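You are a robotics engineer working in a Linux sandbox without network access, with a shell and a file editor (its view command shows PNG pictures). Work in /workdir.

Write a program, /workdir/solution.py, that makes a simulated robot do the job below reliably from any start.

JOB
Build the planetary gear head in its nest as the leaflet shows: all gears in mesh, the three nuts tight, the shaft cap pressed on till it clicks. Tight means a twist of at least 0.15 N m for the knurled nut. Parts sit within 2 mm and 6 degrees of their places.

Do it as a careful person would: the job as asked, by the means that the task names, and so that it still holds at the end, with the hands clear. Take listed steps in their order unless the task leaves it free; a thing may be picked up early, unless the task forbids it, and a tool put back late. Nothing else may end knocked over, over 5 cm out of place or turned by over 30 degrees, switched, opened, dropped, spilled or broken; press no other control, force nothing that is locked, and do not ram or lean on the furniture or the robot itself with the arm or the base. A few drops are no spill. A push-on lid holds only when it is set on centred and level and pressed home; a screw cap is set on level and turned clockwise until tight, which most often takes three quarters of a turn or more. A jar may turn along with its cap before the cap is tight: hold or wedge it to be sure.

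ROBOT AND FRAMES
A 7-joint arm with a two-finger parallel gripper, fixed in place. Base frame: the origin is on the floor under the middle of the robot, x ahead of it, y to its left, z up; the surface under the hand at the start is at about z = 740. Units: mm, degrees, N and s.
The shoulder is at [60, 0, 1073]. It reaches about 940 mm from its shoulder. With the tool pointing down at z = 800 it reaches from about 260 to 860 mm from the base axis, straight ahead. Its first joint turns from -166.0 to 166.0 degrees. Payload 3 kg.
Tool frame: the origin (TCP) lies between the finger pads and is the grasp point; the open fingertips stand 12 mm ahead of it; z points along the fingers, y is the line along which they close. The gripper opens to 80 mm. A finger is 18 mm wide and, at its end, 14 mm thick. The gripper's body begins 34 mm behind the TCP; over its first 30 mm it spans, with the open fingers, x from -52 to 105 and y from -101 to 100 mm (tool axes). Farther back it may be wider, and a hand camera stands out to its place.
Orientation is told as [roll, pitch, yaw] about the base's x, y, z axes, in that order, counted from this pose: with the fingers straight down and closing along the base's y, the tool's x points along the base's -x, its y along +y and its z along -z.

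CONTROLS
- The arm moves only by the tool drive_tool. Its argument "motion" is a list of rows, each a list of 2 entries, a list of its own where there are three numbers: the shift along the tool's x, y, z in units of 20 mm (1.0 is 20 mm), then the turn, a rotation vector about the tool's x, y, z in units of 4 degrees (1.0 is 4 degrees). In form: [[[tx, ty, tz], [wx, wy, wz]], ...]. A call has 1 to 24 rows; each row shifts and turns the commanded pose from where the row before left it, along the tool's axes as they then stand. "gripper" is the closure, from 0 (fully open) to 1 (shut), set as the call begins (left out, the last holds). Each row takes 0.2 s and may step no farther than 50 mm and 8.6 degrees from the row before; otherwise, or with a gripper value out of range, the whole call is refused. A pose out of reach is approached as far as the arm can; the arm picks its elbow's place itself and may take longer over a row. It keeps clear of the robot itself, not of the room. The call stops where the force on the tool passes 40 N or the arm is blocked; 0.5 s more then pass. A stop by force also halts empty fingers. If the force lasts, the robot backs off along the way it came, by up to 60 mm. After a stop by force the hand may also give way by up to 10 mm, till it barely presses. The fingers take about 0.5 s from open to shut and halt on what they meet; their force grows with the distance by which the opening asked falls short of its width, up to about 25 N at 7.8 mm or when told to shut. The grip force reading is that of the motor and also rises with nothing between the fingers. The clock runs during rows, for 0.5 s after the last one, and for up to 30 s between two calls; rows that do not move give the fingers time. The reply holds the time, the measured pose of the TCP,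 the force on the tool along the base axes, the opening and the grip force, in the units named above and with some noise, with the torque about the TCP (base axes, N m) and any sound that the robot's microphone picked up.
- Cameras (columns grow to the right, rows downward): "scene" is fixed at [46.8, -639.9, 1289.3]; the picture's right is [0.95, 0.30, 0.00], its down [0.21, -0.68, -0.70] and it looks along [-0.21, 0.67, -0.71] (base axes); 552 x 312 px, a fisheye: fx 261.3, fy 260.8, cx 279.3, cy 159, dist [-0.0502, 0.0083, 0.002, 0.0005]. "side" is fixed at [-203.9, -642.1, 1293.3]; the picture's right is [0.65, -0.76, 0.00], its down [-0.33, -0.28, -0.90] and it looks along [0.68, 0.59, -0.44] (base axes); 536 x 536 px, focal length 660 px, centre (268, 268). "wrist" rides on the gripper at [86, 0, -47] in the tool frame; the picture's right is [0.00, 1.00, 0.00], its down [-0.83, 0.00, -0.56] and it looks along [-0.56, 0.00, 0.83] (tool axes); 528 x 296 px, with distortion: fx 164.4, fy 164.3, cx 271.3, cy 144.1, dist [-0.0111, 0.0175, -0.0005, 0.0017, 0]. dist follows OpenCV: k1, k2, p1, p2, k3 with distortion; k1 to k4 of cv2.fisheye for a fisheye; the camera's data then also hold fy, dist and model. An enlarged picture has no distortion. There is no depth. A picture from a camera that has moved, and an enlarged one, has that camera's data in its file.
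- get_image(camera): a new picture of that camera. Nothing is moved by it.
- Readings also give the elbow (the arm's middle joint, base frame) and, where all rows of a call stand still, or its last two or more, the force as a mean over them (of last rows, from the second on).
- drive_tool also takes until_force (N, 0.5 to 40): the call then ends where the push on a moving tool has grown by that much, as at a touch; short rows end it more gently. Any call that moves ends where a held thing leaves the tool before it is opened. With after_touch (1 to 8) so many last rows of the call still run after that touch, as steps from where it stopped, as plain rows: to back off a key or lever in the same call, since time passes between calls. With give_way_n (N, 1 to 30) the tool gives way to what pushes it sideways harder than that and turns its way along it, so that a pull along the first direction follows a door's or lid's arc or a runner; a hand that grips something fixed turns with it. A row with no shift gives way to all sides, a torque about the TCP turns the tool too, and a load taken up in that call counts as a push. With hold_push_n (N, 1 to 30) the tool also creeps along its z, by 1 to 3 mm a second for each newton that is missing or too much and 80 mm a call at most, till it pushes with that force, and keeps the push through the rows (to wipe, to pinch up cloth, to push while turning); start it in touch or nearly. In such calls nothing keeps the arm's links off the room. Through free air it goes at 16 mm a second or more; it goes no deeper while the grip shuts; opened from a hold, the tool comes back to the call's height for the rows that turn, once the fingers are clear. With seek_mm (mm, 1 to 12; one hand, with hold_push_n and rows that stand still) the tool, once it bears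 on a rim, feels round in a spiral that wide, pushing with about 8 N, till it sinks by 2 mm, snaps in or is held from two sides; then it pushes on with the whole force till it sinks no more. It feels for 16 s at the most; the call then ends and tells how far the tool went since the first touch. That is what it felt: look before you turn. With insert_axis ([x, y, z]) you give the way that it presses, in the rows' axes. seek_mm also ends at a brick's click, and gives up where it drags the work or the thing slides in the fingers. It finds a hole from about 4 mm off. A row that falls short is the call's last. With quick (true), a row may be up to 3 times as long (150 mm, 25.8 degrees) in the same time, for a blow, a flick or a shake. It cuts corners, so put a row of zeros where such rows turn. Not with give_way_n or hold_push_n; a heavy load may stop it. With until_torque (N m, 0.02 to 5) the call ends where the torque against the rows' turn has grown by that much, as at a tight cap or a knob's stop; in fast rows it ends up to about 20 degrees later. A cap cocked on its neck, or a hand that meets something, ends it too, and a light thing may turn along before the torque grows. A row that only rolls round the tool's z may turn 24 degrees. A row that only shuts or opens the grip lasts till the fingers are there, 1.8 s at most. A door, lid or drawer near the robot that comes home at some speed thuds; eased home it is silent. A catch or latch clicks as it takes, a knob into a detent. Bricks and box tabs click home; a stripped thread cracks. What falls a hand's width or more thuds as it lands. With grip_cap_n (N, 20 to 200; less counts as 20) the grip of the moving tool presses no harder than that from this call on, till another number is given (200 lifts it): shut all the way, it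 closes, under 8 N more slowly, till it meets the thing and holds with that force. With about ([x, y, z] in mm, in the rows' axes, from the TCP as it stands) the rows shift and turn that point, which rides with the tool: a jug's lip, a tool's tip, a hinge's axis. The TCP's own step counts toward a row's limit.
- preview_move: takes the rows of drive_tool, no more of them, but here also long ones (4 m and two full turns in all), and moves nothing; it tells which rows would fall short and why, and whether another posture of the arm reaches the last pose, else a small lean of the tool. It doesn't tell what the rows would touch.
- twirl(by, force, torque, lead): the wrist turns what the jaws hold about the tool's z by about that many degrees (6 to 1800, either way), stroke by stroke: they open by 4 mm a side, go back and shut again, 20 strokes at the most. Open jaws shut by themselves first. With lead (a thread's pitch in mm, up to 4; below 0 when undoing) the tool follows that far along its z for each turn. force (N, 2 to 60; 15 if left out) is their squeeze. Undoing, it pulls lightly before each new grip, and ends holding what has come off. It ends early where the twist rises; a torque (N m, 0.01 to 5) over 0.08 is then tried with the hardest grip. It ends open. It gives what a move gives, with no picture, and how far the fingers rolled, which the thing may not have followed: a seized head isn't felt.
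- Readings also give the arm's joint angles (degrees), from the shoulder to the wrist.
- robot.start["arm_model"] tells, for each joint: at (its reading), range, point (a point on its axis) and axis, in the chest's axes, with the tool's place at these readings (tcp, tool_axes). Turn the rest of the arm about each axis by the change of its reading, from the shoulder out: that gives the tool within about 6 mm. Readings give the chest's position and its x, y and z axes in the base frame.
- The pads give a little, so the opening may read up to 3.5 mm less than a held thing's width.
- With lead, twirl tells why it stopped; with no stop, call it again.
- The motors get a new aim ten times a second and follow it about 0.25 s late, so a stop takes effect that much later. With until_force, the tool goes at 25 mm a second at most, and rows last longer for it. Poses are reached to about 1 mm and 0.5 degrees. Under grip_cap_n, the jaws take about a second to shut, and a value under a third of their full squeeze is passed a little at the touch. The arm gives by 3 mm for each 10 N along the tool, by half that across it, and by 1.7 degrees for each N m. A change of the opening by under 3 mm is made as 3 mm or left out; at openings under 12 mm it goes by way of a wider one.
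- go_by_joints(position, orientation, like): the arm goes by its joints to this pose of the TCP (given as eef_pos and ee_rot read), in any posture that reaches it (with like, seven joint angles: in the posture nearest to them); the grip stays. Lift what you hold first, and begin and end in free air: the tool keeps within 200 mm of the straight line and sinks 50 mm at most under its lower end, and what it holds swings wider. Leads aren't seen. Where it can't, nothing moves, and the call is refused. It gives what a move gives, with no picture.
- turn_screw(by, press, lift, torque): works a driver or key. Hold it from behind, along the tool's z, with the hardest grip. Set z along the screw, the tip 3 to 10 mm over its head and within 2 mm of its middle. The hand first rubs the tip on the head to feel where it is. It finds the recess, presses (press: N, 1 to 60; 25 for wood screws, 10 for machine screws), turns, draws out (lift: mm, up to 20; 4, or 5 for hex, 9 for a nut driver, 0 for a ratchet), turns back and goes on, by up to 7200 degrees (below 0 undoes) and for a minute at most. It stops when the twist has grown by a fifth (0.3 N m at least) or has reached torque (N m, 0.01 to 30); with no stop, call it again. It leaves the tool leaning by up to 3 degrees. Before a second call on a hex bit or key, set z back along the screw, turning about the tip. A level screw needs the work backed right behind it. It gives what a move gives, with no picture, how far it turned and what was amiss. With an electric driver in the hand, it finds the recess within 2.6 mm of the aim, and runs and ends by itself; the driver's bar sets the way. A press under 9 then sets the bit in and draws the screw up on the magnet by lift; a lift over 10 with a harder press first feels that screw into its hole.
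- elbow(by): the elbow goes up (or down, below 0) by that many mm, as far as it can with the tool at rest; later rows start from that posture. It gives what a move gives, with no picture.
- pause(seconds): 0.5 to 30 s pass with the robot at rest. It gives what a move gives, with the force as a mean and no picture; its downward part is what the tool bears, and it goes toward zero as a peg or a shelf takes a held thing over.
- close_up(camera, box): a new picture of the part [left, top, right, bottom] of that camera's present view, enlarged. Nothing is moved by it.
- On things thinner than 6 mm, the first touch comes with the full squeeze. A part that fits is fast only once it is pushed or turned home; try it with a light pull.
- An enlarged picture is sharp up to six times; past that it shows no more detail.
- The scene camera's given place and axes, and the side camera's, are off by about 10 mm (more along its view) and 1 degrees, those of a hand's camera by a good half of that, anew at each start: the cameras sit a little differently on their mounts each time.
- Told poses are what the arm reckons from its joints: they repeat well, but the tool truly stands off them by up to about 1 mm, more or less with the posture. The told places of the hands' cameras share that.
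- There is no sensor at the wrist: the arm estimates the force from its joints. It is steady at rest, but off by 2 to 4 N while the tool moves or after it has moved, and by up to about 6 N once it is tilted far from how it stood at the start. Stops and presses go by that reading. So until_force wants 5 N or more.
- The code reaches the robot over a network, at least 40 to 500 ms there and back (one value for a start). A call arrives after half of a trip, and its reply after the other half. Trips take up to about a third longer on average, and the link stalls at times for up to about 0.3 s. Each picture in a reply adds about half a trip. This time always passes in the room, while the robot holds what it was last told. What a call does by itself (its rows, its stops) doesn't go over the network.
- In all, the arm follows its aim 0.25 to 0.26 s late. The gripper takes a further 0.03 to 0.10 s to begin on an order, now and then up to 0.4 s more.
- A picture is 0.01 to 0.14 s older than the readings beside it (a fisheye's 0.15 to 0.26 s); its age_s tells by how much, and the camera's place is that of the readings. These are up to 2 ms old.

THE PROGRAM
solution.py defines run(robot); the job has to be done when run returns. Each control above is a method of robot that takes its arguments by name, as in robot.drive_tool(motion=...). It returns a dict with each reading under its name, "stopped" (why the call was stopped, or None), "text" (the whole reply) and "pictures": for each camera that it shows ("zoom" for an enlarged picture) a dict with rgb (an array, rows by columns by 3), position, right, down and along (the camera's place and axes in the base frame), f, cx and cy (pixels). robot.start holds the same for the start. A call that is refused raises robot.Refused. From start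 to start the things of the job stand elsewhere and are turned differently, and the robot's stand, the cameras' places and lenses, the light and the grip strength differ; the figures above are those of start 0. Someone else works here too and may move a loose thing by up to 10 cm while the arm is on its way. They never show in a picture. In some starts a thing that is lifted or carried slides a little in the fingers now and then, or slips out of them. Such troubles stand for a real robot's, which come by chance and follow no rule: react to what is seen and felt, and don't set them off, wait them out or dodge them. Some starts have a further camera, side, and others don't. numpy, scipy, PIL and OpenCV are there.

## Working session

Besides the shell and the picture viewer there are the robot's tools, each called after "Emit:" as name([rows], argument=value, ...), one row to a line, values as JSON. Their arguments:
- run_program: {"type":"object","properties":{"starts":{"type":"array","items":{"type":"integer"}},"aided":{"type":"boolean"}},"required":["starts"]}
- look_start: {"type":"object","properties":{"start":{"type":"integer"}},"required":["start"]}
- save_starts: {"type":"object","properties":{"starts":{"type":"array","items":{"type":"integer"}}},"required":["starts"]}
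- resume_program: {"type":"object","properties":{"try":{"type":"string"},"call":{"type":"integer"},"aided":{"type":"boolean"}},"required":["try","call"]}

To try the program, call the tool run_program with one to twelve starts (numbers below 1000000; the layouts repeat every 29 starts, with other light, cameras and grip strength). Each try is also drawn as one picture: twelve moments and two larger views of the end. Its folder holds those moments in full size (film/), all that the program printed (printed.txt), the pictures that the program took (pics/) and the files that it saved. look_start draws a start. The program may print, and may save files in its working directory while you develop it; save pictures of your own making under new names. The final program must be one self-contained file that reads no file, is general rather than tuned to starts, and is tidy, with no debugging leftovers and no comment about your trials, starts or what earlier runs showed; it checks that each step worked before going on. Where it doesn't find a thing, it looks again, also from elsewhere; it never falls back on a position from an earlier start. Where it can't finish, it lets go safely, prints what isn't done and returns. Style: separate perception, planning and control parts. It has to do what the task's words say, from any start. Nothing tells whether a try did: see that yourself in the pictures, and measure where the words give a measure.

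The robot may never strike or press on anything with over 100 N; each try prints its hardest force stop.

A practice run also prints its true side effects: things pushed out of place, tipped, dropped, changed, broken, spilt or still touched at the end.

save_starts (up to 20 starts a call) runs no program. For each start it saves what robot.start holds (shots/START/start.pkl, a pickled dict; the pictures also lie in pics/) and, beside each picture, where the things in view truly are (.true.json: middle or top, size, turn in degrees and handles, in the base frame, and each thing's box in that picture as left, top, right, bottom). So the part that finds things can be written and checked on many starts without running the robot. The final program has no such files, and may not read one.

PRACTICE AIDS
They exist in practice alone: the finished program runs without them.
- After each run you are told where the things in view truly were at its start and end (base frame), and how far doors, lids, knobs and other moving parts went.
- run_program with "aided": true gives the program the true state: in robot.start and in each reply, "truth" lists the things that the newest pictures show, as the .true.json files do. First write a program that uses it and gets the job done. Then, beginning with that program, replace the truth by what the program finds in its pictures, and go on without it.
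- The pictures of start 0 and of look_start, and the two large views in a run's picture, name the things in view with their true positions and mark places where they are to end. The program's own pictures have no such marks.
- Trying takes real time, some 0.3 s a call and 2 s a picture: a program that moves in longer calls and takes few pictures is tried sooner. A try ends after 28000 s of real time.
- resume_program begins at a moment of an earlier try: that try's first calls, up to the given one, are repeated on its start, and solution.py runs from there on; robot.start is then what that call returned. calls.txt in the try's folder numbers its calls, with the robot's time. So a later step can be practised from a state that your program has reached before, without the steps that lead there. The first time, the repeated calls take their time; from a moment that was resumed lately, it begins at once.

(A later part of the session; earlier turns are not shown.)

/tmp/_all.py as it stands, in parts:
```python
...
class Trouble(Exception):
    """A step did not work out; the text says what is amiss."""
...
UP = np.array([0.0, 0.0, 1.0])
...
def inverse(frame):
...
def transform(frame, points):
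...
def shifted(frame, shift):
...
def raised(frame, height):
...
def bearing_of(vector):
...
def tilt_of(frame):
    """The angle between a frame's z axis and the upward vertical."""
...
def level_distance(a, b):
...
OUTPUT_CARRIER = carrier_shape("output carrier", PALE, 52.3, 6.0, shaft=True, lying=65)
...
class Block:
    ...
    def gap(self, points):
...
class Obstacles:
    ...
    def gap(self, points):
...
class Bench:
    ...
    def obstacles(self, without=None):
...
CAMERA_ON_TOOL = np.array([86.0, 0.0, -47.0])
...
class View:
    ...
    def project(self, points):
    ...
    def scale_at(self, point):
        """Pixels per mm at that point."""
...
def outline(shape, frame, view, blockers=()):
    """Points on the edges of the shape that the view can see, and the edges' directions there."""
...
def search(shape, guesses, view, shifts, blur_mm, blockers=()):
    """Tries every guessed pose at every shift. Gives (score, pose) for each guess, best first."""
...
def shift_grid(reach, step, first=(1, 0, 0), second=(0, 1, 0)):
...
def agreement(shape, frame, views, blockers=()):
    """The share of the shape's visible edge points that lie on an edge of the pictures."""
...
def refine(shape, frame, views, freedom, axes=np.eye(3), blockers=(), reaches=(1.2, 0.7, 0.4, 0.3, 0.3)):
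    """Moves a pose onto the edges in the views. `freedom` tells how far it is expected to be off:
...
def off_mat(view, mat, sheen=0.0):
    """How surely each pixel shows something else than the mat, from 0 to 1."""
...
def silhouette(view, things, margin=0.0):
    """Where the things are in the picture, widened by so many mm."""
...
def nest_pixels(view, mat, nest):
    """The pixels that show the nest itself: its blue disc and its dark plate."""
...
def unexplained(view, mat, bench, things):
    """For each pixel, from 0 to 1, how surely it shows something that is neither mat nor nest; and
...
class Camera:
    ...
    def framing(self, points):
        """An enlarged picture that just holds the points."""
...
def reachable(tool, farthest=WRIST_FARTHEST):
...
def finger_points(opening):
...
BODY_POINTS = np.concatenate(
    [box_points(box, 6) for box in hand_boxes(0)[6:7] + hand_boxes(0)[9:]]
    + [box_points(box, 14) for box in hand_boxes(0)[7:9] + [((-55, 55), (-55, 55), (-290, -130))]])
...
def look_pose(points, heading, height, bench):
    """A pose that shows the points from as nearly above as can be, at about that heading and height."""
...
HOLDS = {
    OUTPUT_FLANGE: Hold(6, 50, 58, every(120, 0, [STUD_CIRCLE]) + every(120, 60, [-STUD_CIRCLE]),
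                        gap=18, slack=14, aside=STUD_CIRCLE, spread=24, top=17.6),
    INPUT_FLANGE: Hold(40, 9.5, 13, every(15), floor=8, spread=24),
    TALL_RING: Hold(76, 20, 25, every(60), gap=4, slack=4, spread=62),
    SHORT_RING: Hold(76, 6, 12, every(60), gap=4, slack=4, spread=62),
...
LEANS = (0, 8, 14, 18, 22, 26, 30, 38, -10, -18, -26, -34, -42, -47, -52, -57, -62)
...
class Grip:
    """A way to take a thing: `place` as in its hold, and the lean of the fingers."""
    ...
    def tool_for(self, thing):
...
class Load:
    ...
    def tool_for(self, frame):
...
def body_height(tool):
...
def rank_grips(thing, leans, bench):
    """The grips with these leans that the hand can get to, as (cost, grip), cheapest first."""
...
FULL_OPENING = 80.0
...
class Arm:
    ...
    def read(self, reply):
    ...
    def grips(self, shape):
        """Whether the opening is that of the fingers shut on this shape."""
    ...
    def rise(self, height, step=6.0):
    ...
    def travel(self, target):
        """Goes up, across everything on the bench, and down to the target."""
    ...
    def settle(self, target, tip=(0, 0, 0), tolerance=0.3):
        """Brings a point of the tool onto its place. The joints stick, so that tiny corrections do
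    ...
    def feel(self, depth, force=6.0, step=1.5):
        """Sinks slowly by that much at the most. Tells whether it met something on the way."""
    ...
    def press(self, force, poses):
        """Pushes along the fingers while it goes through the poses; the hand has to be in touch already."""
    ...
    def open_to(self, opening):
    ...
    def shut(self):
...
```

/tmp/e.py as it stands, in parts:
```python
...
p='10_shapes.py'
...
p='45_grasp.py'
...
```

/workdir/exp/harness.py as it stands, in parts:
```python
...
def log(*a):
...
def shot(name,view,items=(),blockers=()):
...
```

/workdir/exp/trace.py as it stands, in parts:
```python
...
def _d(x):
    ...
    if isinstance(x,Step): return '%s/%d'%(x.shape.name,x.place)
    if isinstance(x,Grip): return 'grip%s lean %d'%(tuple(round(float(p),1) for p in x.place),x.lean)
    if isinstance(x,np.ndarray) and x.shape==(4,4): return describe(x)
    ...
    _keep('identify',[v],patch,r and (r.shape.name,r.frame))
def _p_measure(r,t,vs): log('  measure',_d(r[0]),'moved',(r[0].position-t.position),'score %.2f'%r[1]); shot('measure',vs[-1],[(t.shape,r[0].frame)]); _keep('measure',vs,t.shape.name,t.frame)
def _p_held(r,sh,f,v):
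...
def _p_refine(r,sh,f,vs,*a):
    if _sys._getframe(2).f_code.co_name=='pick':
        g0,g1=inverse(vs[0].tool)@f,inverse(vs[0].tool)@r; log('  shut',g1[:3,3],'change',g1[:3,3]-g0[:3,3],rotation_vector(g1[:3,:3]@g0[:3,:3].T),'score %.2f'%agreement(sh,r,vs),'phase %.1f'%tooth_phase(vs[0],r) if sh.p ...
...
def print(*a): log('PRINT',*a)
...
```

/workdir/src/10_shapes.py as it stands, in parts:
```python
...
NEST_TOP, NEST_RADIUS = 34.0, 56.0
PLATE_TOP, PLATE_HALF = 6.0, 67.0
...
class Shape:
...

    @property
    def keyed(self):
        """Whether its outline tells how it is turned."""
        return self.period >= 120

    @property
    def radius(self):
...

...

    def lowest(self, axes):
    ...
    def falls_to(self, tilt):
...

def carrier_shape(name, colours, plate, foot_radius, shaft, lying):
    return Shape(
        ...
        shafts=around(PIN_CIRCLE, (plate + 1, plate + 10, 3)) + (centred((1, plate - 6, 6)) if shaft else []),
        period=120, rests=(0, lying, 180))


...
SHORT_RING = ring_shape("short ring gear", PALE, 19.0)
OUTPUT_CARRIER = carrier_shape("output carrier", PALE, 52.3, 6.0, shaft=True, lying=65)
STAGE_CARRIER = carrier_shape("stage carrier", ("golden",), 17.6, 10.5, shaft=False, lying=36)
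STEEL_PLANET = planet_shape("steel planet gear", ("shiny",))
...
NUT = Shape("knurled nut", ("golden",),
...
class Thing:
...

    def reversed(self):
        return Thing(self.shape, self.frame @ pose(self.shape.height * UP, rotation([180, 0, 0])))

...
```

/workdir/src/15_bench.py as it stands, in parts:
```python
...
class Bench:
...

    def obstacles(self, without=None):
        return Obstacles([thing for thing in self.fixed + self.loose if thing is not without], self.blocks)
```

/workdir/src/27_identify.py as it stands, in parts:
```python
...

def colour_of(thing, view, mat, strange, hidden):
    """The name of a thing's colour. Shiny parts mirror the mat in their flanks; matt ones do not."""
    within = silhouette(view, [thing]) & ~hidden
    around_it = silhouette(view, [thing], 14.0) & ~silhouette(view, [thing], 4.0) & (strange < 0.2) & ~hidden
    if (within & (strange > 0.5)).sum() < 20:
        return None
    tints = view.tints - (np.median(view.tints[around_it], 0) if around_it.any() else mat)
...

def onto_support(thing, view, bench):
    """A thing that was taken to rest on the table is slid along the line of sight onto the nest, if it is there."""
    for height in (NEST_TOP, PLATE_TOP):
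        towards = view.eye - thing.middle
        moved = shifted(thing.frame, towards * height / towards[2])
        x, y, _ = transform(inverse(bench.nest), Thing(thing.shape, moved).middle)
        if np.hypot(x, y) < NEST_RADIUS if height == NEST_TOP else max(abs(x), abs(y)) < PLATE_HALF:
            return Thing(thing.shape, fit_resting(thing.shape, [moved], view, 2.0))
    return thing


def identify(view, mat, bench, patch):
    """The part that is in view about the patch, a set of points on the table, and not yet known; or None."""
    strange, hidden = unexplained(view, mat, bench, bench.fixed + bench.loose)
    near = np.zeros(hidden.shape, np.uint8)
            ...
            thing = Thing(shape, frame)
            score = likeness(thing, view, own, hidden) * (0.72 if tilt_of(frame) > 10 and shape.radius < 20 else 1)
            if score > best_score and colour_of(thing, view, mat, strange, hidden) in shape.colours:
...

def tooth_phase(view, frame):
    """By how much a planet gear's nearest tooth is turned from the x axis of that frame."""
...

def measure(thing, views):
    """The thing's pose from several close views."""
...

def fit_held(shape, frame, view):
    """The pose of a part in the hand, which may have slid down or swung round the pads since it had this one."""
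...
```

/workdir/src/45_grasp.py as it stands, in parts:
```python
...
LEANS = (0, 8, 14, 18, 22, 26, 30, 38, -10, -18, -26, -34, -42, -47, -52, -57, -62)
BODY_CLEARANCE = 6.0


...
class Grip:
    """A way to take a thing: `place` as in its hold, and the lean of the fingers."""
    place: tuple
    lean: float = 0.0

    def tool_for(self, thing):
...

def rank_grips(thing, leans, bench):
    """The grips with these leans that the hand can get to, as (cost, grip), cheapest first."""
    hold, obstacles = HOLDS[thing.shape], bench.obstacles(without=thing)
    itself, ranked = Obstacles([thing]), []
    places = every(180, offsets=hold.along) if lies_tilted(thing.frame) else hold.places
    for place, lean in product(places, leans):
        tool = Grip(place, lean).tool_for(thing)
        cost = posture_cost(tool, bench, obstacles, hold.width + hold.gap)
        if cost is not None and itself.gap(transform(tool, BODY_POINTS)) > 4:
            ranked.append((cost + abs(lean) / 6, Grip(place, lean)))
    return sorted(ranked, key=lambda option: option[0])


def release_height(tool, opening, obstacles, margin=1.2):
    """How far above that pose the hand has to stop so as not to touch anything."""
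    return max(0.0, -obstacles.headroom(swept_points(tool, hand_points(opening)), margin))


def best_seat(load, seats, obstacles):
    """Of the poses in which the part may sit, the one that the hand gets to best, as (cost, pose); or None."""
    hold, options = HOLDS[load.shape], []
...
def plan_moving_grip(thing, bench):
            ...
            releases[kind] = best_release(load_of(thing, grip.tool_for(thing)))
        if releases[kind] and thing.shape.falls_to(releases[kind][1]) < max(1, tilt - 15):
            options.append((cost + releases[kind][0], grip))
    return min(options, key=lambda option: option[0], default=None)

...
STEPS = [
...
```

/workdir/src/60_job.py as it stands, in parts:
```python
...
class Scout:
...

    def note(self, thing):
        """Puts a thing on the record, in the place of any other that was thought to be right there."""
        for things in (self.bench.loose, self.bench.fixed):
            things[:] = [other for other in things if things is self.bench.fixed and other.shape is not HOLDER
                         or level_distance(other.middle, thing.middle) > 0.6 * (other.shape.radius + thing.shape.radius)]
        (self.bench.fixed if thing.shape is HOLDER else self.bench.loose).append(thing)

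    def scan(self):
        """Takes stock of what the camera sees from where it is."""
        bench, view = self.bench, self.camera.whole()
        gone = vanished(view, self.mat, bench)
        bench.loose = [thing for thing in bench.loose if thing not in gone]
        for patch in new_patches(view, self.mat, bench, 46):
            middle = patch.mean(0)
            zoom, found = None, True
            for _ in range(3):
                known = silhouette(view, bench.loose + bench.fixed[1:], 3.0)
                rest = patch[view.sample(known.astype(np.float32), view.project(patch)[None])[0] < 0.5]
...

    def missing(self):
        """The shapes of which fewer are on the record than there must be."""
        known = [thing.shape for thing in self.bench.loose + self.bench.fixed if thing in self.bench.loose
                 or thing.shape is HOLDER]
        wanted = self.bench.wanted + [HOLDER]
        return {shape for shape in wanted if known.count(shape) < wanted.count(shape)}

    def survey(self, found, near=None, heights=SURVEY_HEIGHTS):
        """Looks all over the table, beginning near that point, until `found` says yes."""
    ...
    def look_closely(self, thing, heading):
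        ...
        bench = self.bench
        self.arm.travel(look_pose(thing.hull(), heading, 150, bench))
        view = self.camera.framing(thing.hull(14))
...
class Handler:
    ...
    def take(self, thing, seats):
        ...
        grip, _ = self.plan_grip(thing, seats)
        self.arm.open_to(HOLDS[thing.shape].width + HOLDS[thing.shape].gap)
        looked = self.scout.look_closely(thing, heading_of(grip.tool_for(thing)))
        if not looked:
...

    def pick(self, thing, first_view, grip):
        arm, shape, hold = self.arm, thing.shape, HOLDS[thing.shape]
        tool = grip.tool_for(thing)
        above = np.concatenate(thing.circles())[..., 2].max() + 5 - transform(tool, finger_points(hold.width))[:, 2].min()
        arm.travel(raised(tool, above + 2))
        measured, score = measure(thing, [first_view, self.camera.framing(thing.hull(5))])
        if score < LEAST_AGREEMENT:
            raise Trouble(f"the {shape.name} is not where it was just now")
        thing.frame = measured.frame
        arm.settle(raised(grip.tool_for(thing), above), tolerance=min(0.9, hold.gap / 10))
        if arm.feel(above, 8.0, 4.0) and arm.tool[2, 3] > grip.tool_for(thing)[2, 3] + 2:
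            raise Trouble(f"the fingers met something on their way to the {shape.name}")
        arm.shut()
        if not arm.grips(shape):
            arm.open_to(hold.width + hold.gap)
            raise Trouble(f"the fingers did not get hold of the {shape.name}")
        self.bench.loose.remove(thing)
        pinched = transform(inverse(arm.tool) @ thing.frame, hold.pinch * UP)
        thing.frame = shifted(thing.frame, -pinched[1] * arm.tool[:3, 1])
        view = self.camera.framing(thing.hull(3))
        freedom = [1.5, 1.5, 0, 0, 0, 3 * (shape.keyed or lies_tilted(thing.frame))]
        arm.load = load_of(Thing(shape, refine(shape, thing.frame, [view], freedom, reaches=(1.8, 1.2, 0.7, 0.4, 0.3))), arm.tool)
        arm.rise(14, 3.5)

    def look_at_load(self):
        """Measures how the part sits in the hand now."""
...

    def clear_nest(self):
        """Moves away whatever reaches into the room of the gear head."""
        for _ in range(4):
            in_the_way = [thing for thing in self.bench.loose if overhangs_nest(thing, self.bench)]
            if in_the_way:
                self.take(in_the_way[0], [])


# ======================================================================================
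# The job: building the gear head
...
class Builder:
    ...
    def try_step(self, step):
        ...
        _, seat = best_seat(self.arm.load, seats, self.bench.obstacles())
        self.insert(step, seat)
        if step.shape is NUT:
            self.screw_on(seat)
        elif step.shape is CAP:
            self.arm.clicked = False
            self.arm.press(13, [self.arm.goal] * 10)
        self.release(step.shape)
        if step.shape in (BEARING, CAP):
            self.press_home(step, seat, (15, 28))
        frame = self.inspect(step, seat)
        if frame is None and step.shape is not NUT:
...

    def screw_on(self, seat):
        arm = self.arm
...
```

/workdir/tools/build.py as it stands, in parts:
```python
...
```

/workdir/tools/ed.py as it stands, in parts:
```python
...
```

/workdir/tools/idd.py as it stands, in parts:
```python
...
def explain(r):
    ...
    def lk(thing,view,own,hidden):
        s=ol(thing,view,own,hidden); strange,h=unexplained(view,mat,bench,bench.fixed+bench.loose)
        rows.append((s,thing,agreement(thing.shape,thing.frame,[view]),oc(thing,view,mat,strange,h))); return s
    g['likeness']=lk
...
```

View /workdir/view/a.png

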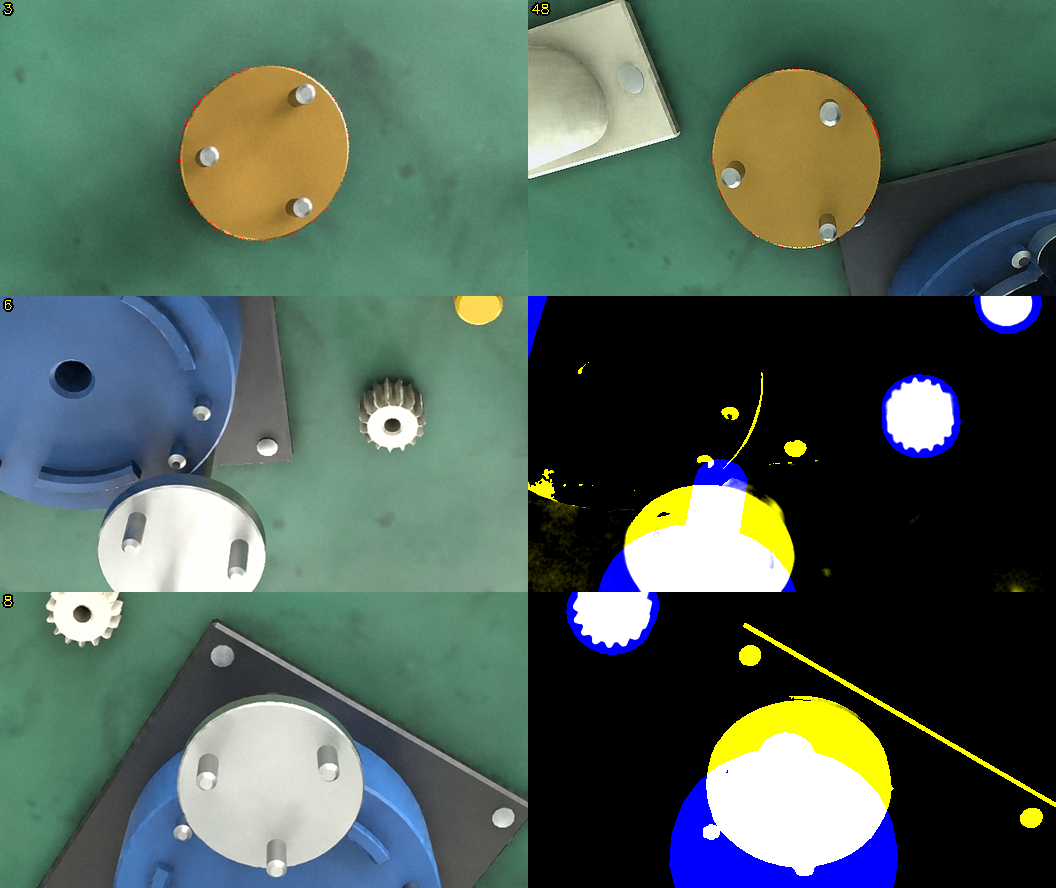

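```bash
cd /workdir; python3 - <<'E'
exec(open('/workdir/tools/dev.py').read())
rs=list(records(29,2,('scan','identify','seated')))
r=rs[-1]; b=r.bench
t=[t for t in b.loose if t.shape is OUTPUT_CARRIER][0]
print(describe(t.frame),bearing_of(t.frame[:3,2]), describe(b.nest))
for o in b.fixed+b.loose:
    if level_distance(o.middle,t.middle)<220: print(o.shape.name,describe(o.frame))
print([(round(c,1),g.place,g.lean) for c,g in rank_grips(t,LEANS,b)])
ob=b.obstacles(without=t); hold=HOLDS[t.shape]
for place in (0,180):
  for lean in LEANS:
    tool=Grip((place,0),lean).tool_for(t)
    print(place,lean,reachable(tool),'%.1f'%(body_height(tool)-b.table),'%.1f %.1f'%(ob.gap(transform(tool,finger_points(65))),ob.gap(transform(tool,BODY_POINTS))),end=' | ')
  print()
ims=[]
for r in records(29,2,('identify',)):
    if r.extra[1] and r.extra[1][0]=='output carrier': ims.append(overlay(r.views[0],[(OUTPUT_CARRIER,r.extra[1][1])],1.5))
grid(ims[:1],1)
E
```

```text
[513.17 75.81 744.37] yaw 48.5 tilt 63.8 144.31631026728454 [459.49 -0.16 740.20] yaw 0.1 tilt 0.0
nest [459.49 -0.16 740.20] yaw 0.1 tilt 0.0
holder [579.66 145.42 740.20] yaw 89.6 tilt 0.0
output flange [459.49 -0.16 774.20] yaw 119.8 tilt 0.0
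output carrier [513.17 75.81 744.37] yaw 48.5 tilt 63.8
nylon planet gear [588.71 -10.83 740.20] yaw -0.0 tilt 0.0
steel planet gear [581.72 230.36 740.20] yaw -0.0 tilt 0.0
input pinion [376.01 -36.20 740.20] yaw -0.0 tilt 0.0
[]
0 0 True 63.3 2.8 -0.7 | 0 8 True 47.9 1.8 -1.2 | 0 14 True 36.1 0.5 -0.1 | 0 18 True 28.1 -0.5 -1.3 | 0 22 True 20.2 -1.4 -0.1 | 0 26 True 12.2 -2.4 -0.4 | 0 30 True 4.4 -3.4 -1.8 | 0 38 True -11.0 -5.4 -1.2 | 0 -10 True 59.5 1.9 -0.1 | 0 -18 False 55.6 1.4 -0.7 | 0 -26 True 51.2 1.0 1.9 | 0 -34 True 45.6 0.8 7.3 | 0 -42 True 34.7 0.7 12.9 | 0 -47 True 27.8 0.7 16.3 | 0 -52 True 20.8 0.8 19.7 | 0 -57 True 13.9 0.9 22.9 | 0 -62 True 7.1 1.1 20.8 | 
180 0 True 63.3 2.8 -0.7 | 180 8 True 47.9 2.1 -1.2 | 180 14 True 36.1 1.6 -0.4 | 180 18 True 28.1 1.4 -0.7 | 180 22 False 20.2 1.2 -0.2 | 180 26 True 12.2 1.0 1.9 | 180 30 True 4.4 0.9 4.5 | 180 38 True -11.0 0.7 10.1 | 180 -10 True 59.5 1.3 -0.2 | 180 -18 True 55.6 -0.5 -1.3 | 180 -26 True 51.2 -2.4 -0.4 | 180 -34 True 45.6 -4.4 -1.2 | 180 -42 True 34.7 -5.5 -2.6 | 180 -47 True 27.8 -5.6 -7.3 | 180 -52 True 20.8 -6.8 -9.1 | 180 -57 True 13.9 -7.3 -11.5 | 180 -62 True 7.1 -8.1 -15.2 | 
```

View /workdir/view/a.png

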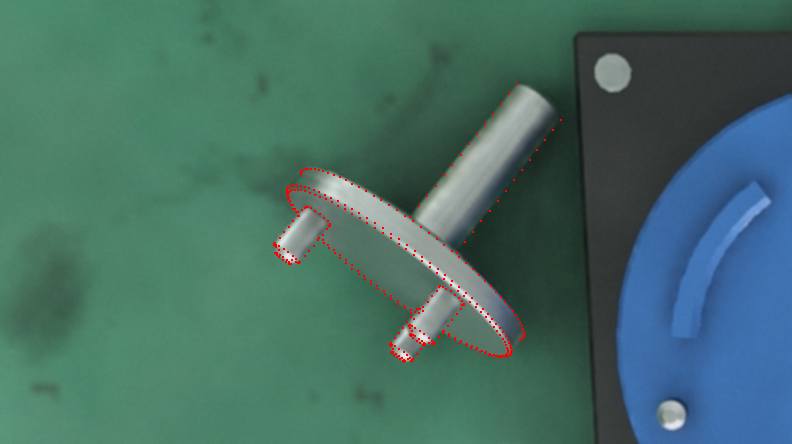

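```bash
cd /workdir; for n in 133 254; do grep -B9 -A4 -E "^   #$n " runs/029_start13/out.txt | grep -v shot | cut -c1-220; echo; done; grep -c 'passed its limit' runs/02[6-9]*/out.txt; grep -h 'passed its limit' runs/02[6-9]*/out.txt | cut -c1-170
```

```text
    .127 drive n2  t245 [458.1 49.0 863.1] [0.1 -0.2 60.0] F[-1 1 0] w39.8 g0 J3=3 J7=-54 
   #128 drive n1 gripp=0.812 t246 [458.0 49.0 863.1] [0.1 -0.2 60.0] F[-1 1 0] w14.7 g0 J3=3 J7=-54 
    .129 drive n13  t249 [458.2 49.1 819.0] [0.1 -0.2 60.0] F[0 1 0] w14.7 g0 J3=3 J7=-53 
   #130 drive n10 until=6 t251 [458.5 49.1 811.8] [0.1 -0.2 60.0] F[0 0 0] w14.7 g0 J3=3 J7=-52 stopped in row 7: the force on the tool changed by as much as was asked; the commanded pose now lies on the row's line, as f
     tips 26.1 
   #131 drive n12 hold_=15 t254 [458.9 49.2 809.9] [0.0 -0.3 60.0] F[-2 0 14] w14.7 g0 J3=3 J7=-52 
     tips 24.2 
   #132 drive n12 hold_=28 t257 [458.8 49.3 806.7] [0.0 -0.2 60.1] F[-6 0 26] w14.7 g0 J3=2 J7=-52 
     tips 21.0 
   #133 drive n5 hold_=3 t258 [458.6 49.2 806.9] [0.1 -0.1 60.0] F[-2 0 13] w14.7 g0 J3=3 J7=-52 stopped in row 3: the force on the tool passed its limit at 40 N (the readings are from after the stop); the commanded pose
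     tips 21.2 
    .134 drive n7  t260 [458.7 48.8 831.9] [0.1 -0.2 60.0] F[0 0 -3] w14.7 g0 J3=3 J7=-53 
  pressed True
    .135 drive n6  t262 [471.6 71.3 880.7] [0.1 -0.1 60.0] F[-2 -1 -1] w14.7 g0 J3=5 J7=-51 

    .247 drive n4  t453 [390.5 229.7 770.6] [-0.1 -0.1 88.9] F[0 1 -2] w23.5 g42 J3=-8 J7=-66 
> insert steel planet gear/0 [479.17 50.43 801.00] yaw -48.3 tilt 0.0
    .248 drive n15  t456 [479.4 48.0 874.9] [-0.1 -0.2 41.7] F[0 2 -2] w23.5 g42 J3=-29 J7=-36 
   #249 elbow n0 by=200 t457 [479.7 48.6 874.4] [-0.1 -0.2 41.9] F[-1 2 -2] w23.5 g42 J3=-29 J7=-36 out of reach, approached as far as the arm can: row 1
    .250 drive n5  t459 [479.4 49.3 839.5] [-0.1 -0.2 41.9] F[0 1 0] w23.5 g42 J3=-30 J7=-44 
  held steel planet gear [-0.51  0.37 17.13] change [-0.12 -0.47  0.63] [-0.   -0.82  0.  ] score 0.71 phase -2.5
    .252 drive n3  t460 [479.5 50.3 832.4] [0.1 0.5 41.9] F[0 1 0] w23.5 g42 J3=-29 J7=-44 
    .253 drive n6  t462 [479.3 49.9 832.9] [0.1 0.5 41.9] F[0 1 -1] w23.5 g42 J3=-29 J7=-44 
   #254 drive n7 until=7 t464 [479.5 49.9 826.2] [-0.1 0.5 41.9] F[1 0 -2] w23.5 g42 J3=-28 J7=-45 stopped in row 7: the force on the tool passed its limit at 40 N (the readings are from after the stop); the commanded po
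     tips 40.5 load [20.51 0.07 35.37] yaw -48.2 tilt 0.2
   #255 drive n24 hold_=8 t470 [480.0 49.2 824.4] [-0.3 0.2 41.7] F[-2 0 8] w23.5 g42 J3=-27 J7=-46 
     tips 38.7 load [21.12 -0.61 33.57] yaw -48.4 tilt 0.6
   #256 drive n1 gripp=0.662 t472 [479.8 49.2 824.5] [-0.3 0.2 41.7] F[0 1 0] w27.6 g0 J3=-27 J7=-45 

runs/026_start0/out.txt:0
runs/027_start0/out.txt:2
runs/028_start0/out.txt:0
runs/028_start21/out.txt:0
runs/028_start7/out.txt:1
runs/029_start0/out.txt:0
runs/029_start13/out.txt:2
runs/029_start17/out.txt:0
runs/029_start2/out.txt:0
runs/029_start21/out.txt:0
runs/029_start4/out.txt:0
   #135 drive n1 gripp=0.5 t211 [460.1 96.8 805.0] [-0.1 0.0 59.9] F[-1 -1 5] w40.1 g0 J3=-0 J7=-46 stopped in row 1: the force on the tool passed its limit at 40 N (the 
   #144 drive n7  t228 [461.0 97.8 807.9] [-0.1 0.1 59.9] F[-1 -2 1] w15.1 g0 J3=0 J7=-46 stopped in row 2: the force on the tool passed its limit at 59 N (the readings a
   #275 drive n24 hold_=8 t469 [531.4 0.4 825.3] [0.0 0.2 31.9] F[0 0 1] w23.7 g31 J3=10 J7=-27 stopped in row 4: the force on the tool passed its limit at 40 N (the read
   #133 drive n5 hold_=3 t258 [458.6 49.2 806.9] [0.1 -0.1 60.0] F[-2 0 13] w14.7 g0 J3=3 J7=-52 stopped in row 3: the force on the tool passed its limit at 40 N (the rea
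   #254 drive n7 until=7 t464 [479.5 49.9 826.2] [-0.1 0.5 41.9] F[1 0 -2] w23.5 g42 J3=-28 J7=-45 stopped in row 7: the force on the tool passed its limit at 40 N (the r
```

```bash
cd /workdir; cp -r src /tmp/src_029; python3 - <<'E'
exec(open('tools/ed.py').read())
# shapes
sub('10_shapes.py',"def carrier_shape(name, colours, plate, foot_radius, shaft, lying):","def carrier_shape(name, colours, plate, foot_radius, shaft, rests):")
sub('10_shapes.py',"period=120, rests=(0, lying, 180))","period=120, rests=rests)")
sub('10_shapes.py',"shaft=True, lying=65)","shaft=True, rests=(0, 65, 180))")
sub('10_shapes.py',"shaft=False, lying=36)","shaft=False, rests=(0, 36))")
# bench
sub('15_bench.py','''    def obstacles(self, without=None):''','''    def neighbours(self, thing):
        """The other things that are near enough to hide a part of it."""
        return [other for other in self.fixed + self.loose
                if other is not thing and level_distance(other.middle, thing.middle) < 90 + other.shape.radius]

    def obstacles(self, without=None):''')
# identify
sub('27_identify.py',"& (strange < 0.2) & ~hidden","& (off_mat(view, mat) < 0.3) & ~hidden")
between('27_identify.py',"def onto_support(","def identify(",'''def onto_support(thing, view, bench):
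    """A thing that was taken to rest on the table is slid along the line of sight onto the nest, if it is there."""
    options, towards = [], view.eye - thing.middle
    for height in (0.0, PLATE_TOP, NEST_TOP):
        moved = Thing(thing.shape, shifted(thing.frame, towards * height / towards[2]))
        x, y, _ = transform(inverse(bench.nest), moved.middle)
        beyond_plate, beyond_disc = max(abs(x), abs(y)) - PLATE_HALF, np.hypot(x, y) - NEST_RADIUS
        if {0.0: beyond_plate > -4, PLATE_TOP: beyond_plate < 2 and beyond_disc > 0, NEST_TOP: beyond_disc < 0}[height]:
            frame = fit_resting(thing.shape, [moved.frame], view, 2.0) if height else moved.frame
            options += [] if frame is None else [Thing(thing.shape, frame)]
    return max(options, key=lambda option: agreement(option.shape, option.frame, [view]), default=thing)


''')
sub('27_identify.py',"(0.72 if tilt_of(frame) > 10 and shape.radius < 20 else 1)","(1 if tilt_of(frame) < 10 else 0.72 if shape.radius < 20 else 0.85)")
between('27_identify.py',"def measure(","def fit_held(",'''def measure(thing, views, blockers):
    """The thing's pose from close views, and how well it agrees with the worst of those that show it."""
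    shape, frame = thing.shape, thing.frame
    views = [view for view in views if len(outline(shape, frame, view, blockers)[0]) > 30]
    if not views:
        return frame, 0.0
    frame = search(shape, [frame], views[-1], shift_grid(3, 0.4), 0.3, blockers)[0][1]
    if lies_tilted(frame):
        freedom, axes = [2, 2, 2, 3, 3, 3 * shape.keyed], frame[:3, :3]
    else:
        freedom, axes = [2, 2, 1.5, 0, 0, 2 * shape.keyed], np.eye(3)
    frame = refine(shape, frame, views, freedom, axes, blockers, reaches=(2, 1.2, 0.7, 0.4, 0.3))
    return frame, min(agreement(shape, frame, [view], blockers) for view in views)


''')
# grasp
sub('45_grasp.py','''    """A way to take a thing: `place` as in its hold, and the lean of the fingers."""
    place: tuple
    lean: float = 0.0
''','''    """A way to take a thing: `place` as in its hold, the lean of the fingers, and how much wider they open."""
    place: tuple
    lean: float
    gap: float
''')
sub('45_grasp.py',"BODY_CLEARANCE = 6.0\n","BODY_CLEARANCE, NARROW_GAP = 6.0, 4.0\n")
between('45_grasp.py',"def rank_grips(","def release_height(",'''def rank_grips(thing, leans, bench):
    """The grips with these leans that the hand can get to, as (cost, grip), cheapest first."""
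    hold, obstacles = HOLDS[thing.shape], bench.obstacles(without=thing)
    itself, ranked = Obstacles([thing]), []
    places = every(180, offsets=hold.along) if lies_tilted(thing.frame) else hold.places
    for place, lean in product(places, leans):
        tool = Grip(place, lean, hold.gap).tool_for(thing)
        if itself.gap(transform(tool, BODY_POINTS)) < 4:
            continue
        for gap in (hold.gap, NARROW_GAP):
            cost = posture_cost(tool, bench, obstacles, hold.width + gap)
            if cost is not None:
                sight = np.linspace(thing.middle, transform(raised(tool, 15), CAMERA_ON_TOOL), 16)[3:]
                cost += abs(lean) / 6 + (hold.gap - gap) + np.clip(8 - obstacles.gap(sight), 0, 8)
                ranked.append((cost, Grip(place, lean, gap)))
                break
    return sorted(ranked, key=lambda option: option[0])


''')
sub('45_grasp.py','''        if releases[kind] and thing.shape.falls_to(releases[kind][1]) < max(1, tilt - 15):
            options.append((cost + releases[kind][0], grip))
''','''        if releases[kind]:
            no_better = thing.shape.falls_to(releases[kind][1]) > max(1, tilt - 15)
            options.append((cost + releases[kind][0] + 100 * no_better, grip))
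''')
# job
between('60_job.py',"    def note(self, thing):","    def scan(self):",'''    def note(self, thing):
        """Puts a thing on the record, in the place of any that was thought to be right there."""
        bench, shape = self.bench, thing.shape
        if shape is HOLDER:
            bench.fixed = [other for other in bench.fixed if other.shape is not HOLDER] + [thing]

        def distance(other):
            return level_distance(other.middle, thing.middle)

        bench.loose = [other for other in bench.loose if distance(other) > 0.6 * (other.shape.radius + shape.radius)]
        alike = [other for other in bench.loose if other.shape is shape]
        if alike and len(alike) >= bench.wanted.count(shape) and min(map(distance, alike)) < 50 + shape.radius:
            bench.loose.remove(min(alike, key=distance))
        if shape is not HOLDER:
            bench.loose.append(thing)

''')
between('60_job.py',"    def missing(self):","    def survey(",'''    def missing(self):
        """The shapes of which fewer are on the record than there must be."""
        known = [thing.shape for thing in self.bench.loose + self.bench.fixed]
        expected = [step.shape for step in STEPS] + [HOLDER]
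        return {shape for shape in self.bench.wanted + [HOLDER] if known.count(shape) < expected.count(shape)}

''')
sub('60_job.py',"        self.arm.open_to(HOLDS[thing.shape].width + HOLDS[thing.shape].gap)\n        looked","        self.arm.open_to(HOLDS[thing.shape].width + grip.gap)\n        looked")
between('60_job.py',"    def pick(self, thing, first_view, grip):","    def look_at_load(",'''    def pick(self, thing, first_view, grip):
        """Goes over the thing, measures it once more, grips it and lifts it."""
        arm, shape, hold = self.arm, thing.shape, HOLDS[thing.shape]
        tool, neighbours = grip.tool_for(thing), self.bench.neighbours(thing)
        above = thing.top + 5 - transform(tool, finger_points(hold.width))[:, 2].min()
        arm.open_to(hold.width + grip.gap)
        arm.travel(raised(tool, above + 2))
        frame, score = measure(thing, [first_view, self.camera.framing(thing.hull(5))], neighbours)
        if score < LEAST_AGREEMENT:
            raise Trouble(f"the {shape.name} is not where it was just now")
        thing.frame = frame
        arm.settle(raised(grip.tool_for(thing), above), tolerance=min(0.9, grip.gap / 10))
        if arm.feel(above, 8.0, 4.0) and arm.tool[2, 3] > grip.tool_for(thing)[2, 3] + 2:
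            raise Trouble(f"the fingers met something on their way to the {shape.name}")
        arm.shut()
        if not arm.grips(shape):
            arm.open_to(hold.width + grip.gap)
            raise Trouble(f"the fingers did not get hold of the {shape.name}")
        self.bench.loose.remove(thing)
        frame = fit_gripped(thing, hold.pinch, self.camera.framing(thing.hull(3)), neighbours)
        arm.load = load_of(Thing(shape, frame), arm.tool)
        arm.rise(14, 3.5)

''')
sub('27_identify.py',"def fit_held(",'''def fit_gripped(thing, pinch, view, blockers):
    """The pose of a thing that the fingers have just shut on, at that height of it, and drawn to their middle."""
    pinched = transform(inverse(view.tool) @ thing.frame, pinch * UP)
    frame = shifted(thing.frame, -pinched[1] * view.tool[:3, 1])
    freedom = [1.5, 1.5, 0, 0, 0, 3 * (thing.shape.keyed or lies_tilted(frame))]
    return refine(thing.shape, frame, [view], freedom, blockers=blockers, reaches=(1.8, 1.2, 0.7, 0.4, 0.3))


def fit_held(''')
sub('10_shapes.py',"    def reversed(self):",'''    @property
    def top(self):
        """The height of its highest point."""
        return self.position[2] - self.shape.lowest(-self.frame[:3, :3])

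    def reversed(self):''')
between('60_job.py',"    def clear_nest(self):","\n\n# =====",'''    def clear_nest(self):
        """Moves away whatever reaches into the room of the gear head."""
        for _ in range(6):
            in_the_way = [thing for thing in self.bench.loose if overhangs_nest(thing, self.bench)]
            if not in_the_way:
                return
            self.take(in_the_way[0], [])
        raise Trouble(f"the {in_the_way[0].shape.name} is still in the way")
''')
sub('60_job.py','''        self.insert(step, seat)
        if step.shape is NUT:
''','''        try:
            self.insert(step, seat)
        except Dropped as dropped:
            if level_distance(self.arm.tool[:3, 3], seat[:3, 3]) > 60 or self.inspect(step, seat, step.entry + 1) is None:
                raise
            print(f"{dropped} and fell into its place")
            if step.shape is NUT:
                self.regrip_nut(seat)
        if step.shape is NUT:
''')
sub('60_job.py','''        elif step.shape is CAP:
            self.arm.clicked = False
            self.arm.press(13, [self.arm.goal] * 10)
        self.release(step.shape)
''','''        elif step.shape is CAP and self.arm.load:
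            self.arm.clicked = False
            self.arm.press(13, [self.arm.goal] * 10)
        if self.arm.opening < FULL_OPENING - 1 or self.arm.load:
            self.release(step.shape)
''')
sub('60_job.py','''    def screw_on(self, seat):''','''    def regrip_nut(self, seat):
        pass

    def screw_on(self, seat):''')
sub('/workdir/exp/trace.py',"def _p_measure(r,t,vs): log('  measure',_d(r[0]),'moved',(r[0].position-t.position),'score %.2f'%r[1]); shot('measure',vs[-1],[(t.shape,r[0].frame)]);","def _p_measure(r,t,vs,bl): log('  measure',_d(r[0]),'moved',(r[0][:3,3]-t.position),'score %.2f'%r[1]); shot('measure',vs[-1],[(t.shape,r[0])],bl);")
sub('/workdir/exp/trace.py',"f_code.co_name=='pick'","f_code.co_name=='fit_gripped'")
sub('/workdir/exp/trace.py',"return 'grip%s lean %d'%(tuple(round(float(p),1) for p in x.place),x.lean)","return 'grip%s lean %d gap %d'%(tuple(round(float(p),1) for p in x.place),x.lean,x.gap)")
E
python3 - <<'E'
exec(open('/workdir/tools/idd.py').read().split("if __name__")[0])
r=list(records(29,2,('scan','identify','seated')))[-1]; b=r.bench
t=[t for t in b.loose if t.shape is OUTPUT_CARRIER][0]
t0=time.time(); p=plan_moving_grip(t,b); print(p and (p[0],p[1]),time.time()-t0)
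r=list(records(29,17,('measure',)))[-1]; b=r.bench
t=min(b.loose,key=lambda t:level_distance(t.position,r.extra[1][:3,3])); print([(round(c,1),g.place[0]) for c,g in rank_grips(t,[0],b)]); print(measure(t,r.views,b.neighbours(t))[1])
for r in records(29,4,('identify',)):
    if level_distance(r.extra[0].mean(0),r.bench.nest[:3,3])<130 and r.shot<20:
        r.bench.loose=[t for t in r.bench.loose if t.shape is not OUTPUT_CARRIER]
        t=identify(r.views[0],r.mat,r.bench,r.extra[0]); print(r.shot,t and (t.shape.name,describe(t.frame)))
E
```

```text
(np.float64(23.782539029338704), Grip(place=(0, 0), lean=-34, gap=4.0)) 0.2893986701965332
[(np.float64(7.5), 174), (np.float64(8.0), 186), (np.float64(9.0), 162), (np.float64(14.3), 354), (np.float64(14.4), 6), (np.float64(16.5), 342)]
0.7743538022041321
1 ('output carrier', '[384.10 335.10 746.00] yaw 81.9 tilt 0.0')
1 ('nylon planet gear', '[437.77 285.33 740.00] yaw -0.0 tilt 0.0')
6 None
8 ('output carrier', '[384.18 334.75 746.00] yaw 81.9 tilt 0.0')
9 None
11 ('output carrier', '[383.92 335.26 746.50] yaw 81.8 tilt 0.0')
12 None
14 ('output carrier', '[384.04 335.26 746.50] yaw -158.1 tilt 0.0')
15 None
17 ('output carrier', '[384.17 335.26 746.50] yaw -158.1 tilt 0.0')
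18 None
```

```bash
cd /workdir; python3 - <<'E'
exec(open('/workdir/tools/idd.py').read().split("if __name__")[0])
ims=[]
for r in records(29,4,('identify',)):
    if r.shot in (9,12) and r.extra[1] is None:
        r.bench.loose=[t for t in r.bench.loose if t.shape is not OUTPUT_CARRIER]
        print(r.shot,r.views[0].eye); t=explain(r)
        strange,hidden=unexplained(r.views[0],r.mat,r.bench,r.bench.fixed+r.bench.loose)
        ims.append(label(r.views[0].rgb.copy(),str(r.shot))); ims.append((np.dstack([strange,strange,hidden])*255).astype(np.uint8))
grid(ims[:4],2)
E
```

```text
9 [393.25 322.   890.33]
   0.23 tall ring gear [393.71 321.43 778.57] yaw 40.2 tilt 89.6 agree 0.32 shiny
   0.22 output carrier [385.56 337.30 740.50] yaw 86.8 tilt 0.0 agree 0.25 matt
   0.18 short ring gear [399.23 325.20 778.51] yaw 41.8 tilt 90.5 agree 0.32 shiny
   0.11 tall ring gear [379.28 340.28 740.50] yaw 23.5 tilt 0.0 agree 0.22 shiny
12 [388.69 318.94 889.31]
   0.18 output carrier [384.92 337.89 740.50] yaw 84.8 tilt 0.0 agree 0.21 matt
   0.16 tall ring gear [364.42 330.29 778.63] yaw -79.5 tilt 90.1 agree 0.24 shiny
   0.14 short ring gear [400.00 326.42 778.54] yaw 41.7 tilt 90.5 agree 0.24 shiny
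   0.10 tall ring gear [380.02 338.73 740.50] yaw 146.9 tilt 0.0 agree 0.19 shiny
```

View /workdir/view/a.png

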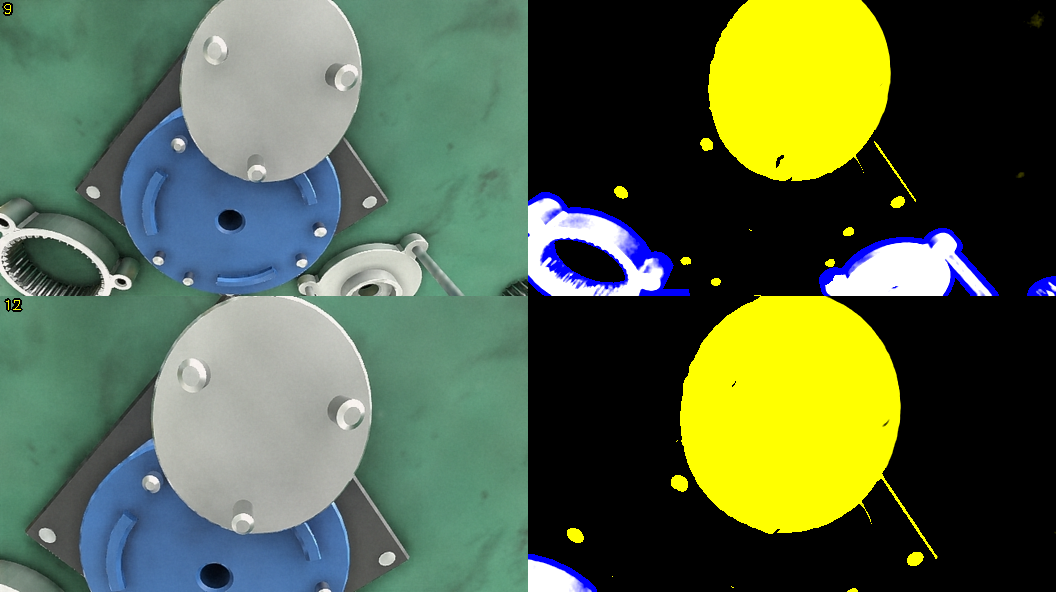

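```bash
cd /workdir; python3 - <<'E'
exec(open('tools/ed.py').read())
between('27_identify.py',"def onto_support(","def tooth_phase(",'''def on_supports(shape, frames, view, nest):
    """Poses that were taken to rest on the table, slid along the line of sight to each level that is there to
    rest on: the table, the nest's plate or its disc. Gives a list of poses for each."""
    middle = Thing(shape, frames[0]).middle
    levels = []
    for height in (0.0, PLATE_TOP, NEST_TOP):
        shift = (view.eye - middle) * height / (view.eye - middle)[2]
        x, y, _ = transform(inverse(nest), middle + shift)
        beyond_plate, beyond_disc = max(abs(x), abs(y)) - PLATE_HALF, np.hypot(x, y) - NEST_RADIUS
        if {0.0: beyond_plate > -5, PLATE_TOP: beyond_plate < 3 and beyond_disc > -3, NEST_TOP: beyond_disc < 0}[height]:
            levels.append([shifted(frame, shift) for frame in frames])
    return levels


def identify(view, mat, bench, patch):
    """The part that is in view about the patch, a set of points on the table, and not yet known; or None."""
    strange, hidden = unexplained(view, mat, bench, bench.fixed + bench.loose)
    near = np.zeros(hidden.shape, np.uint8)
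    cv2.fillConvexPoly(near, cv2.convexHull(np.round(view.project(patch)).astype(np.int32)), 1)
    near = cv2.distanceTransform(1 - near, cv2.DIST_L2, 3) < 25 * view.scale_at(patch.mean(0))
    options = []
    for shape in dict.fromkeys(bench.wanted + [HOLDER]):
        own = (strange > 0.5) & hue_mask(shape, view, mat) & ~hidden
        evidence = np.where(own, near, -0.35 * ~hidden).astype(np.float32)
        for tilt in shape.rests:
            covers = best_cover(shape, resting_poses(shape, tilt, patch.mean(0)), view, evidence)
            frames = [frame for _, frame in covers[:3 if 0 < tilt < 180 else 1]]
            prior = 1 if tilt == 0 else 0.72 if shape.radius < 20 else 0.85
            options.append((covers[0][0], shape, frames, own, prior))
    enough = max(30, 0.35 * max(option[0] for option in options))
    best, best_score = None, LEAST_LIKENESS
    for _, shape, frames, own, prior in [option for option in options if option[0] > enough]:
        for guesses in on_supports(shape, frames, view, bench.nest):
            frame = fit_resting(shape, [spun for guess in guesses for spun in spins_of(shape, guess)], view, 7.0)
            score = 0 if frame is None else prior * likeness(Thing(shape, frame), view, own, hidden)
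            if score > best_score and colour_of(Thing(shape, frame), view, mat, strange, hidden) in shape.colours:
                best, best_score = Thing(shape, frame), score
    return best


''')
sub('60_job.py',"look_pose(thing.hull(), heading, 150, bench)","look_pose(thing.hull(), heading, max(150, thing.top - bench.table + 120), bench)")
E
cat > /tmp/reid.py <<'E'
exec(open('/workdir/tools/dev.py').read())
for a in sys.argv[1:]:
  run,s=map(int,a.split(':')); n=0; t0=time.time()
  for r in records(run,s,('identify',)):
    t=identify(r.views[0],r.mat,r.bench,r.extra[0]); o=r.extra[1]; n+=1
    same=(t is None and o is None) or (t and o and t.shape.name==o[0] and np.linalg.norm(t.position-o[1][:3,3])<1)
    if not same: print(a,r.shot,o and (o[0],describe(o[1])),'->',t and (t.shape.name,describe(t.frame)))
  print(a,n,time.time()-t0)
E
cp /tmp/reid.py tools/reid.py; (python3 tools/reid.py 29:4 29:13 > /tmp/a.txt & python3 tools/reid.py 29:21 29:2 > /tmp/b.txt; wait); cat /tmp/a.txt /tmp/b.txt
```

```text
29:4 1 ('output carrier', '[389.31 338.80 774.00] yaw 79.9 tilt 0.0') -> ('output carrier', '[384.10 335.10 746.00] yaw 81.9 tilt 0.0')
29:4 1 ('stage carrier', '[610.18 377.30 769.20] yaw -119.0 tilt 180.0') -> ('stage carrier', '[610.21 377.23 740.00] yaw 124.6 tilt 0.0')
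29:4 8 None -> ('output carrier', '[384.18 334.75 746.00] yaw 81.9 tilt 0.0')
29:4 9 None -> ('output carrier', '[384.13 335.36 746.50] yaw 81.8 tilt 0.0')
29:4 12 None -> ('output carrier', '[383.90 335.31 746.50] yaw 81.8 tilt 0.0')
29:4 15 None -> ('output carrier', '[384.00 335.33 746.50] yaw -158.2 tilt 0.0')
29:4 18 None -> ('output carrier', '[384.11 335.31 746.50] yaw -158.1 tilt 0.0')
29:4 27 ('input pinion', '[402.30 349.70 786.34] yaw 27.7 tilt 97.0') -> None
29:4 29 ('output carrier', '[351.70 322.38 745.73] yaw 99.6 tilt 64.2') -> None
29:4 33 112.94817113876343
29:13 2 ('tall ring gear', '[339.26 471.47 740.00] yaw 147.9 tilt 0.0') -> ('short ring gear', '[331.49 473.60 740.00] yaw 146.9 tilt 0.0')
29:13 3 ('stage carrier', '[511.86 -284.41 769.20] yaw 158.0 tilt 180.0') -> ('stage carrier', '[511.95 -284.44 740.00] yaw 91.7 tilt 0.0')
29:13 29 72.30701231956482
29:21 48 ('stage carrier', '[643.21 75.38 770.00] yaw 114.0 tilt 180.0') -> ('stage carrier', '[643.16 75.32 740.80] yaw 76.3 tilt 0.0')
29:21 31 74.99020910263062
29:2 23 46.93744158744812
```

```bash
cd /workdir; python3 - <<'E'
exec(open('tools/ed.py').read())
sub('27_identify.py',"def colour_of(thing, view, mat, strange, hidden):","def colour_of(thing, view, mat, strange, bare):")
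sub('27_identify.py','''    within = silhouette(view, [thing]) & ~hidden
    around_it = silhouette(view, [thing], 14.0) & ~silhouette(view, [thing], 4.0) & (off_mat(view, mat) < 0.3) & ~hidden
    if (within & (strange > 0.5)).sum() < 20:
''','''    within = silhouette(view, [thing]) & ~np.isnan(strange)
    around_it = silhouette(view, [thing], 14.0) & ~silhouette(view, [thing], 4.0) & bare
    if (within & (strange > 0.5)).sum() < 20:
''')
s=open('src/27_identify.py').read()
s=s.replace("def colour_of(thing, view, mat, strange, bare):","def colour_of(thing, view, mat, strange, hidden, bare):").replace("& ~np.isnan(strange)","& ~hidden")
s=s.replace("colour_of(Thing(shape, frame), view, mat, strange, hidden)","colour_of(Thing(shape, frame), view, mat, strange, hidden, bare)")
s=s.replace("    near = np.zeros(hidden.shape, np.uint8)\n","    bare = (strange < 0.2) & ~hidden & ~nest_pixels(view, mat, bench.nest)\n    near = np.zeros(hidden.shape, np.uint8)\n")
open('src/27_identify.py','w').write(s)
between('27_identify.py',"    levels = []\n    for height in (0.0, PLATE_TOP","def identify(",'''    levels = [frames]
    for height in (PLATE_TOP, NEST_TOP):
        shift = (view.eye - middle) * height / (view.eye - middle)[2]
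        x, y, _ = transform(inverse(nest), middle + shift)
        if np.hypot(x, y) < NEST_RADIUS if height == NEST_TOP else max(abs(x), abs(y)) < PLATE_HALF + 3:
            levels.append([shifted(frame, shift) for frame in frames])
    return levels


''')
sub('/workdir/tools/idd.py',"oc(thing,view,mat,strange,h)","oc(thing,view,mat,strange,h,(strange<0.2)&~h&~nest_pixels(view,mat,bench.nest))")
E
(python3 tools/reid.py 29:4  > /tmp/a.txt & python3 tools/reid.py 29:13 > /tmp/b.txt; wait); cat /tmp/a.txt /tmp/b.txt; python3 tools/build.py exp/trace.py "Builder.ATTEMPTS=4" "Scout.SURVEY_HEIGHTS=(320.0,230.0)"
```

```text
29:4 1 ('output carrier', '[389.31 338.80 774.00] yaw 79.9 tilt 0.0') -> ('output carrier', '[384.10 335.10 746.00] yaw 81.9 tilt 0.0')
29:4 1 ('stage carrier', '[610.18 377.30 769.20] yaw -119.0 tilt 180.0') -> ('stage carrier', '[610.21 377.23 740.00] yaw 124.6 tilt 0.0')
29:4 8 None -> ('output carrier', '[384.18 334.75 746.00] yaw 81.9 tilt 0.0')
29:4 9 None -> ('output carrier', '[384.13 335.36 746.50] yaw 81.8 tilt 0.0')
29:4 12 None -> ('output carrier', '[383.90 335.31 746.50] yaw 81.8 tilt 0.0')
29:4 15 None -> ('output carrier', '[384.00 335.33 746.50] yaw -158.2 tilt 0.0')
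29:4 18 None -> ('output carrier', '[384.11 335.31 746.50] yaw -158.1 tilt 0.0')
29:4 27 ('input pinion', '[402.30 349.70 786.34] yaw 27.7 tilt 97.0') -> ('input pinion', '[418.05 359.82 752.45] yaw 27.7 tilt 97.0')
29:4 29 ('output carrier', '[351.70 322.38 745.73] yaw 99.6 tilt 64.2') -> None
29:4 33 181.8098647594452
29:13 3 ('stage carrier', '[511.86 -284.41 769.20] yaw 158.0 tilt 180.0') -> ('stage carrier', '[511.95 -284.44 740.00] yaw 91.7 tilt 0.0')
29:13 29 74.55563831329346
built 2386 lines
```

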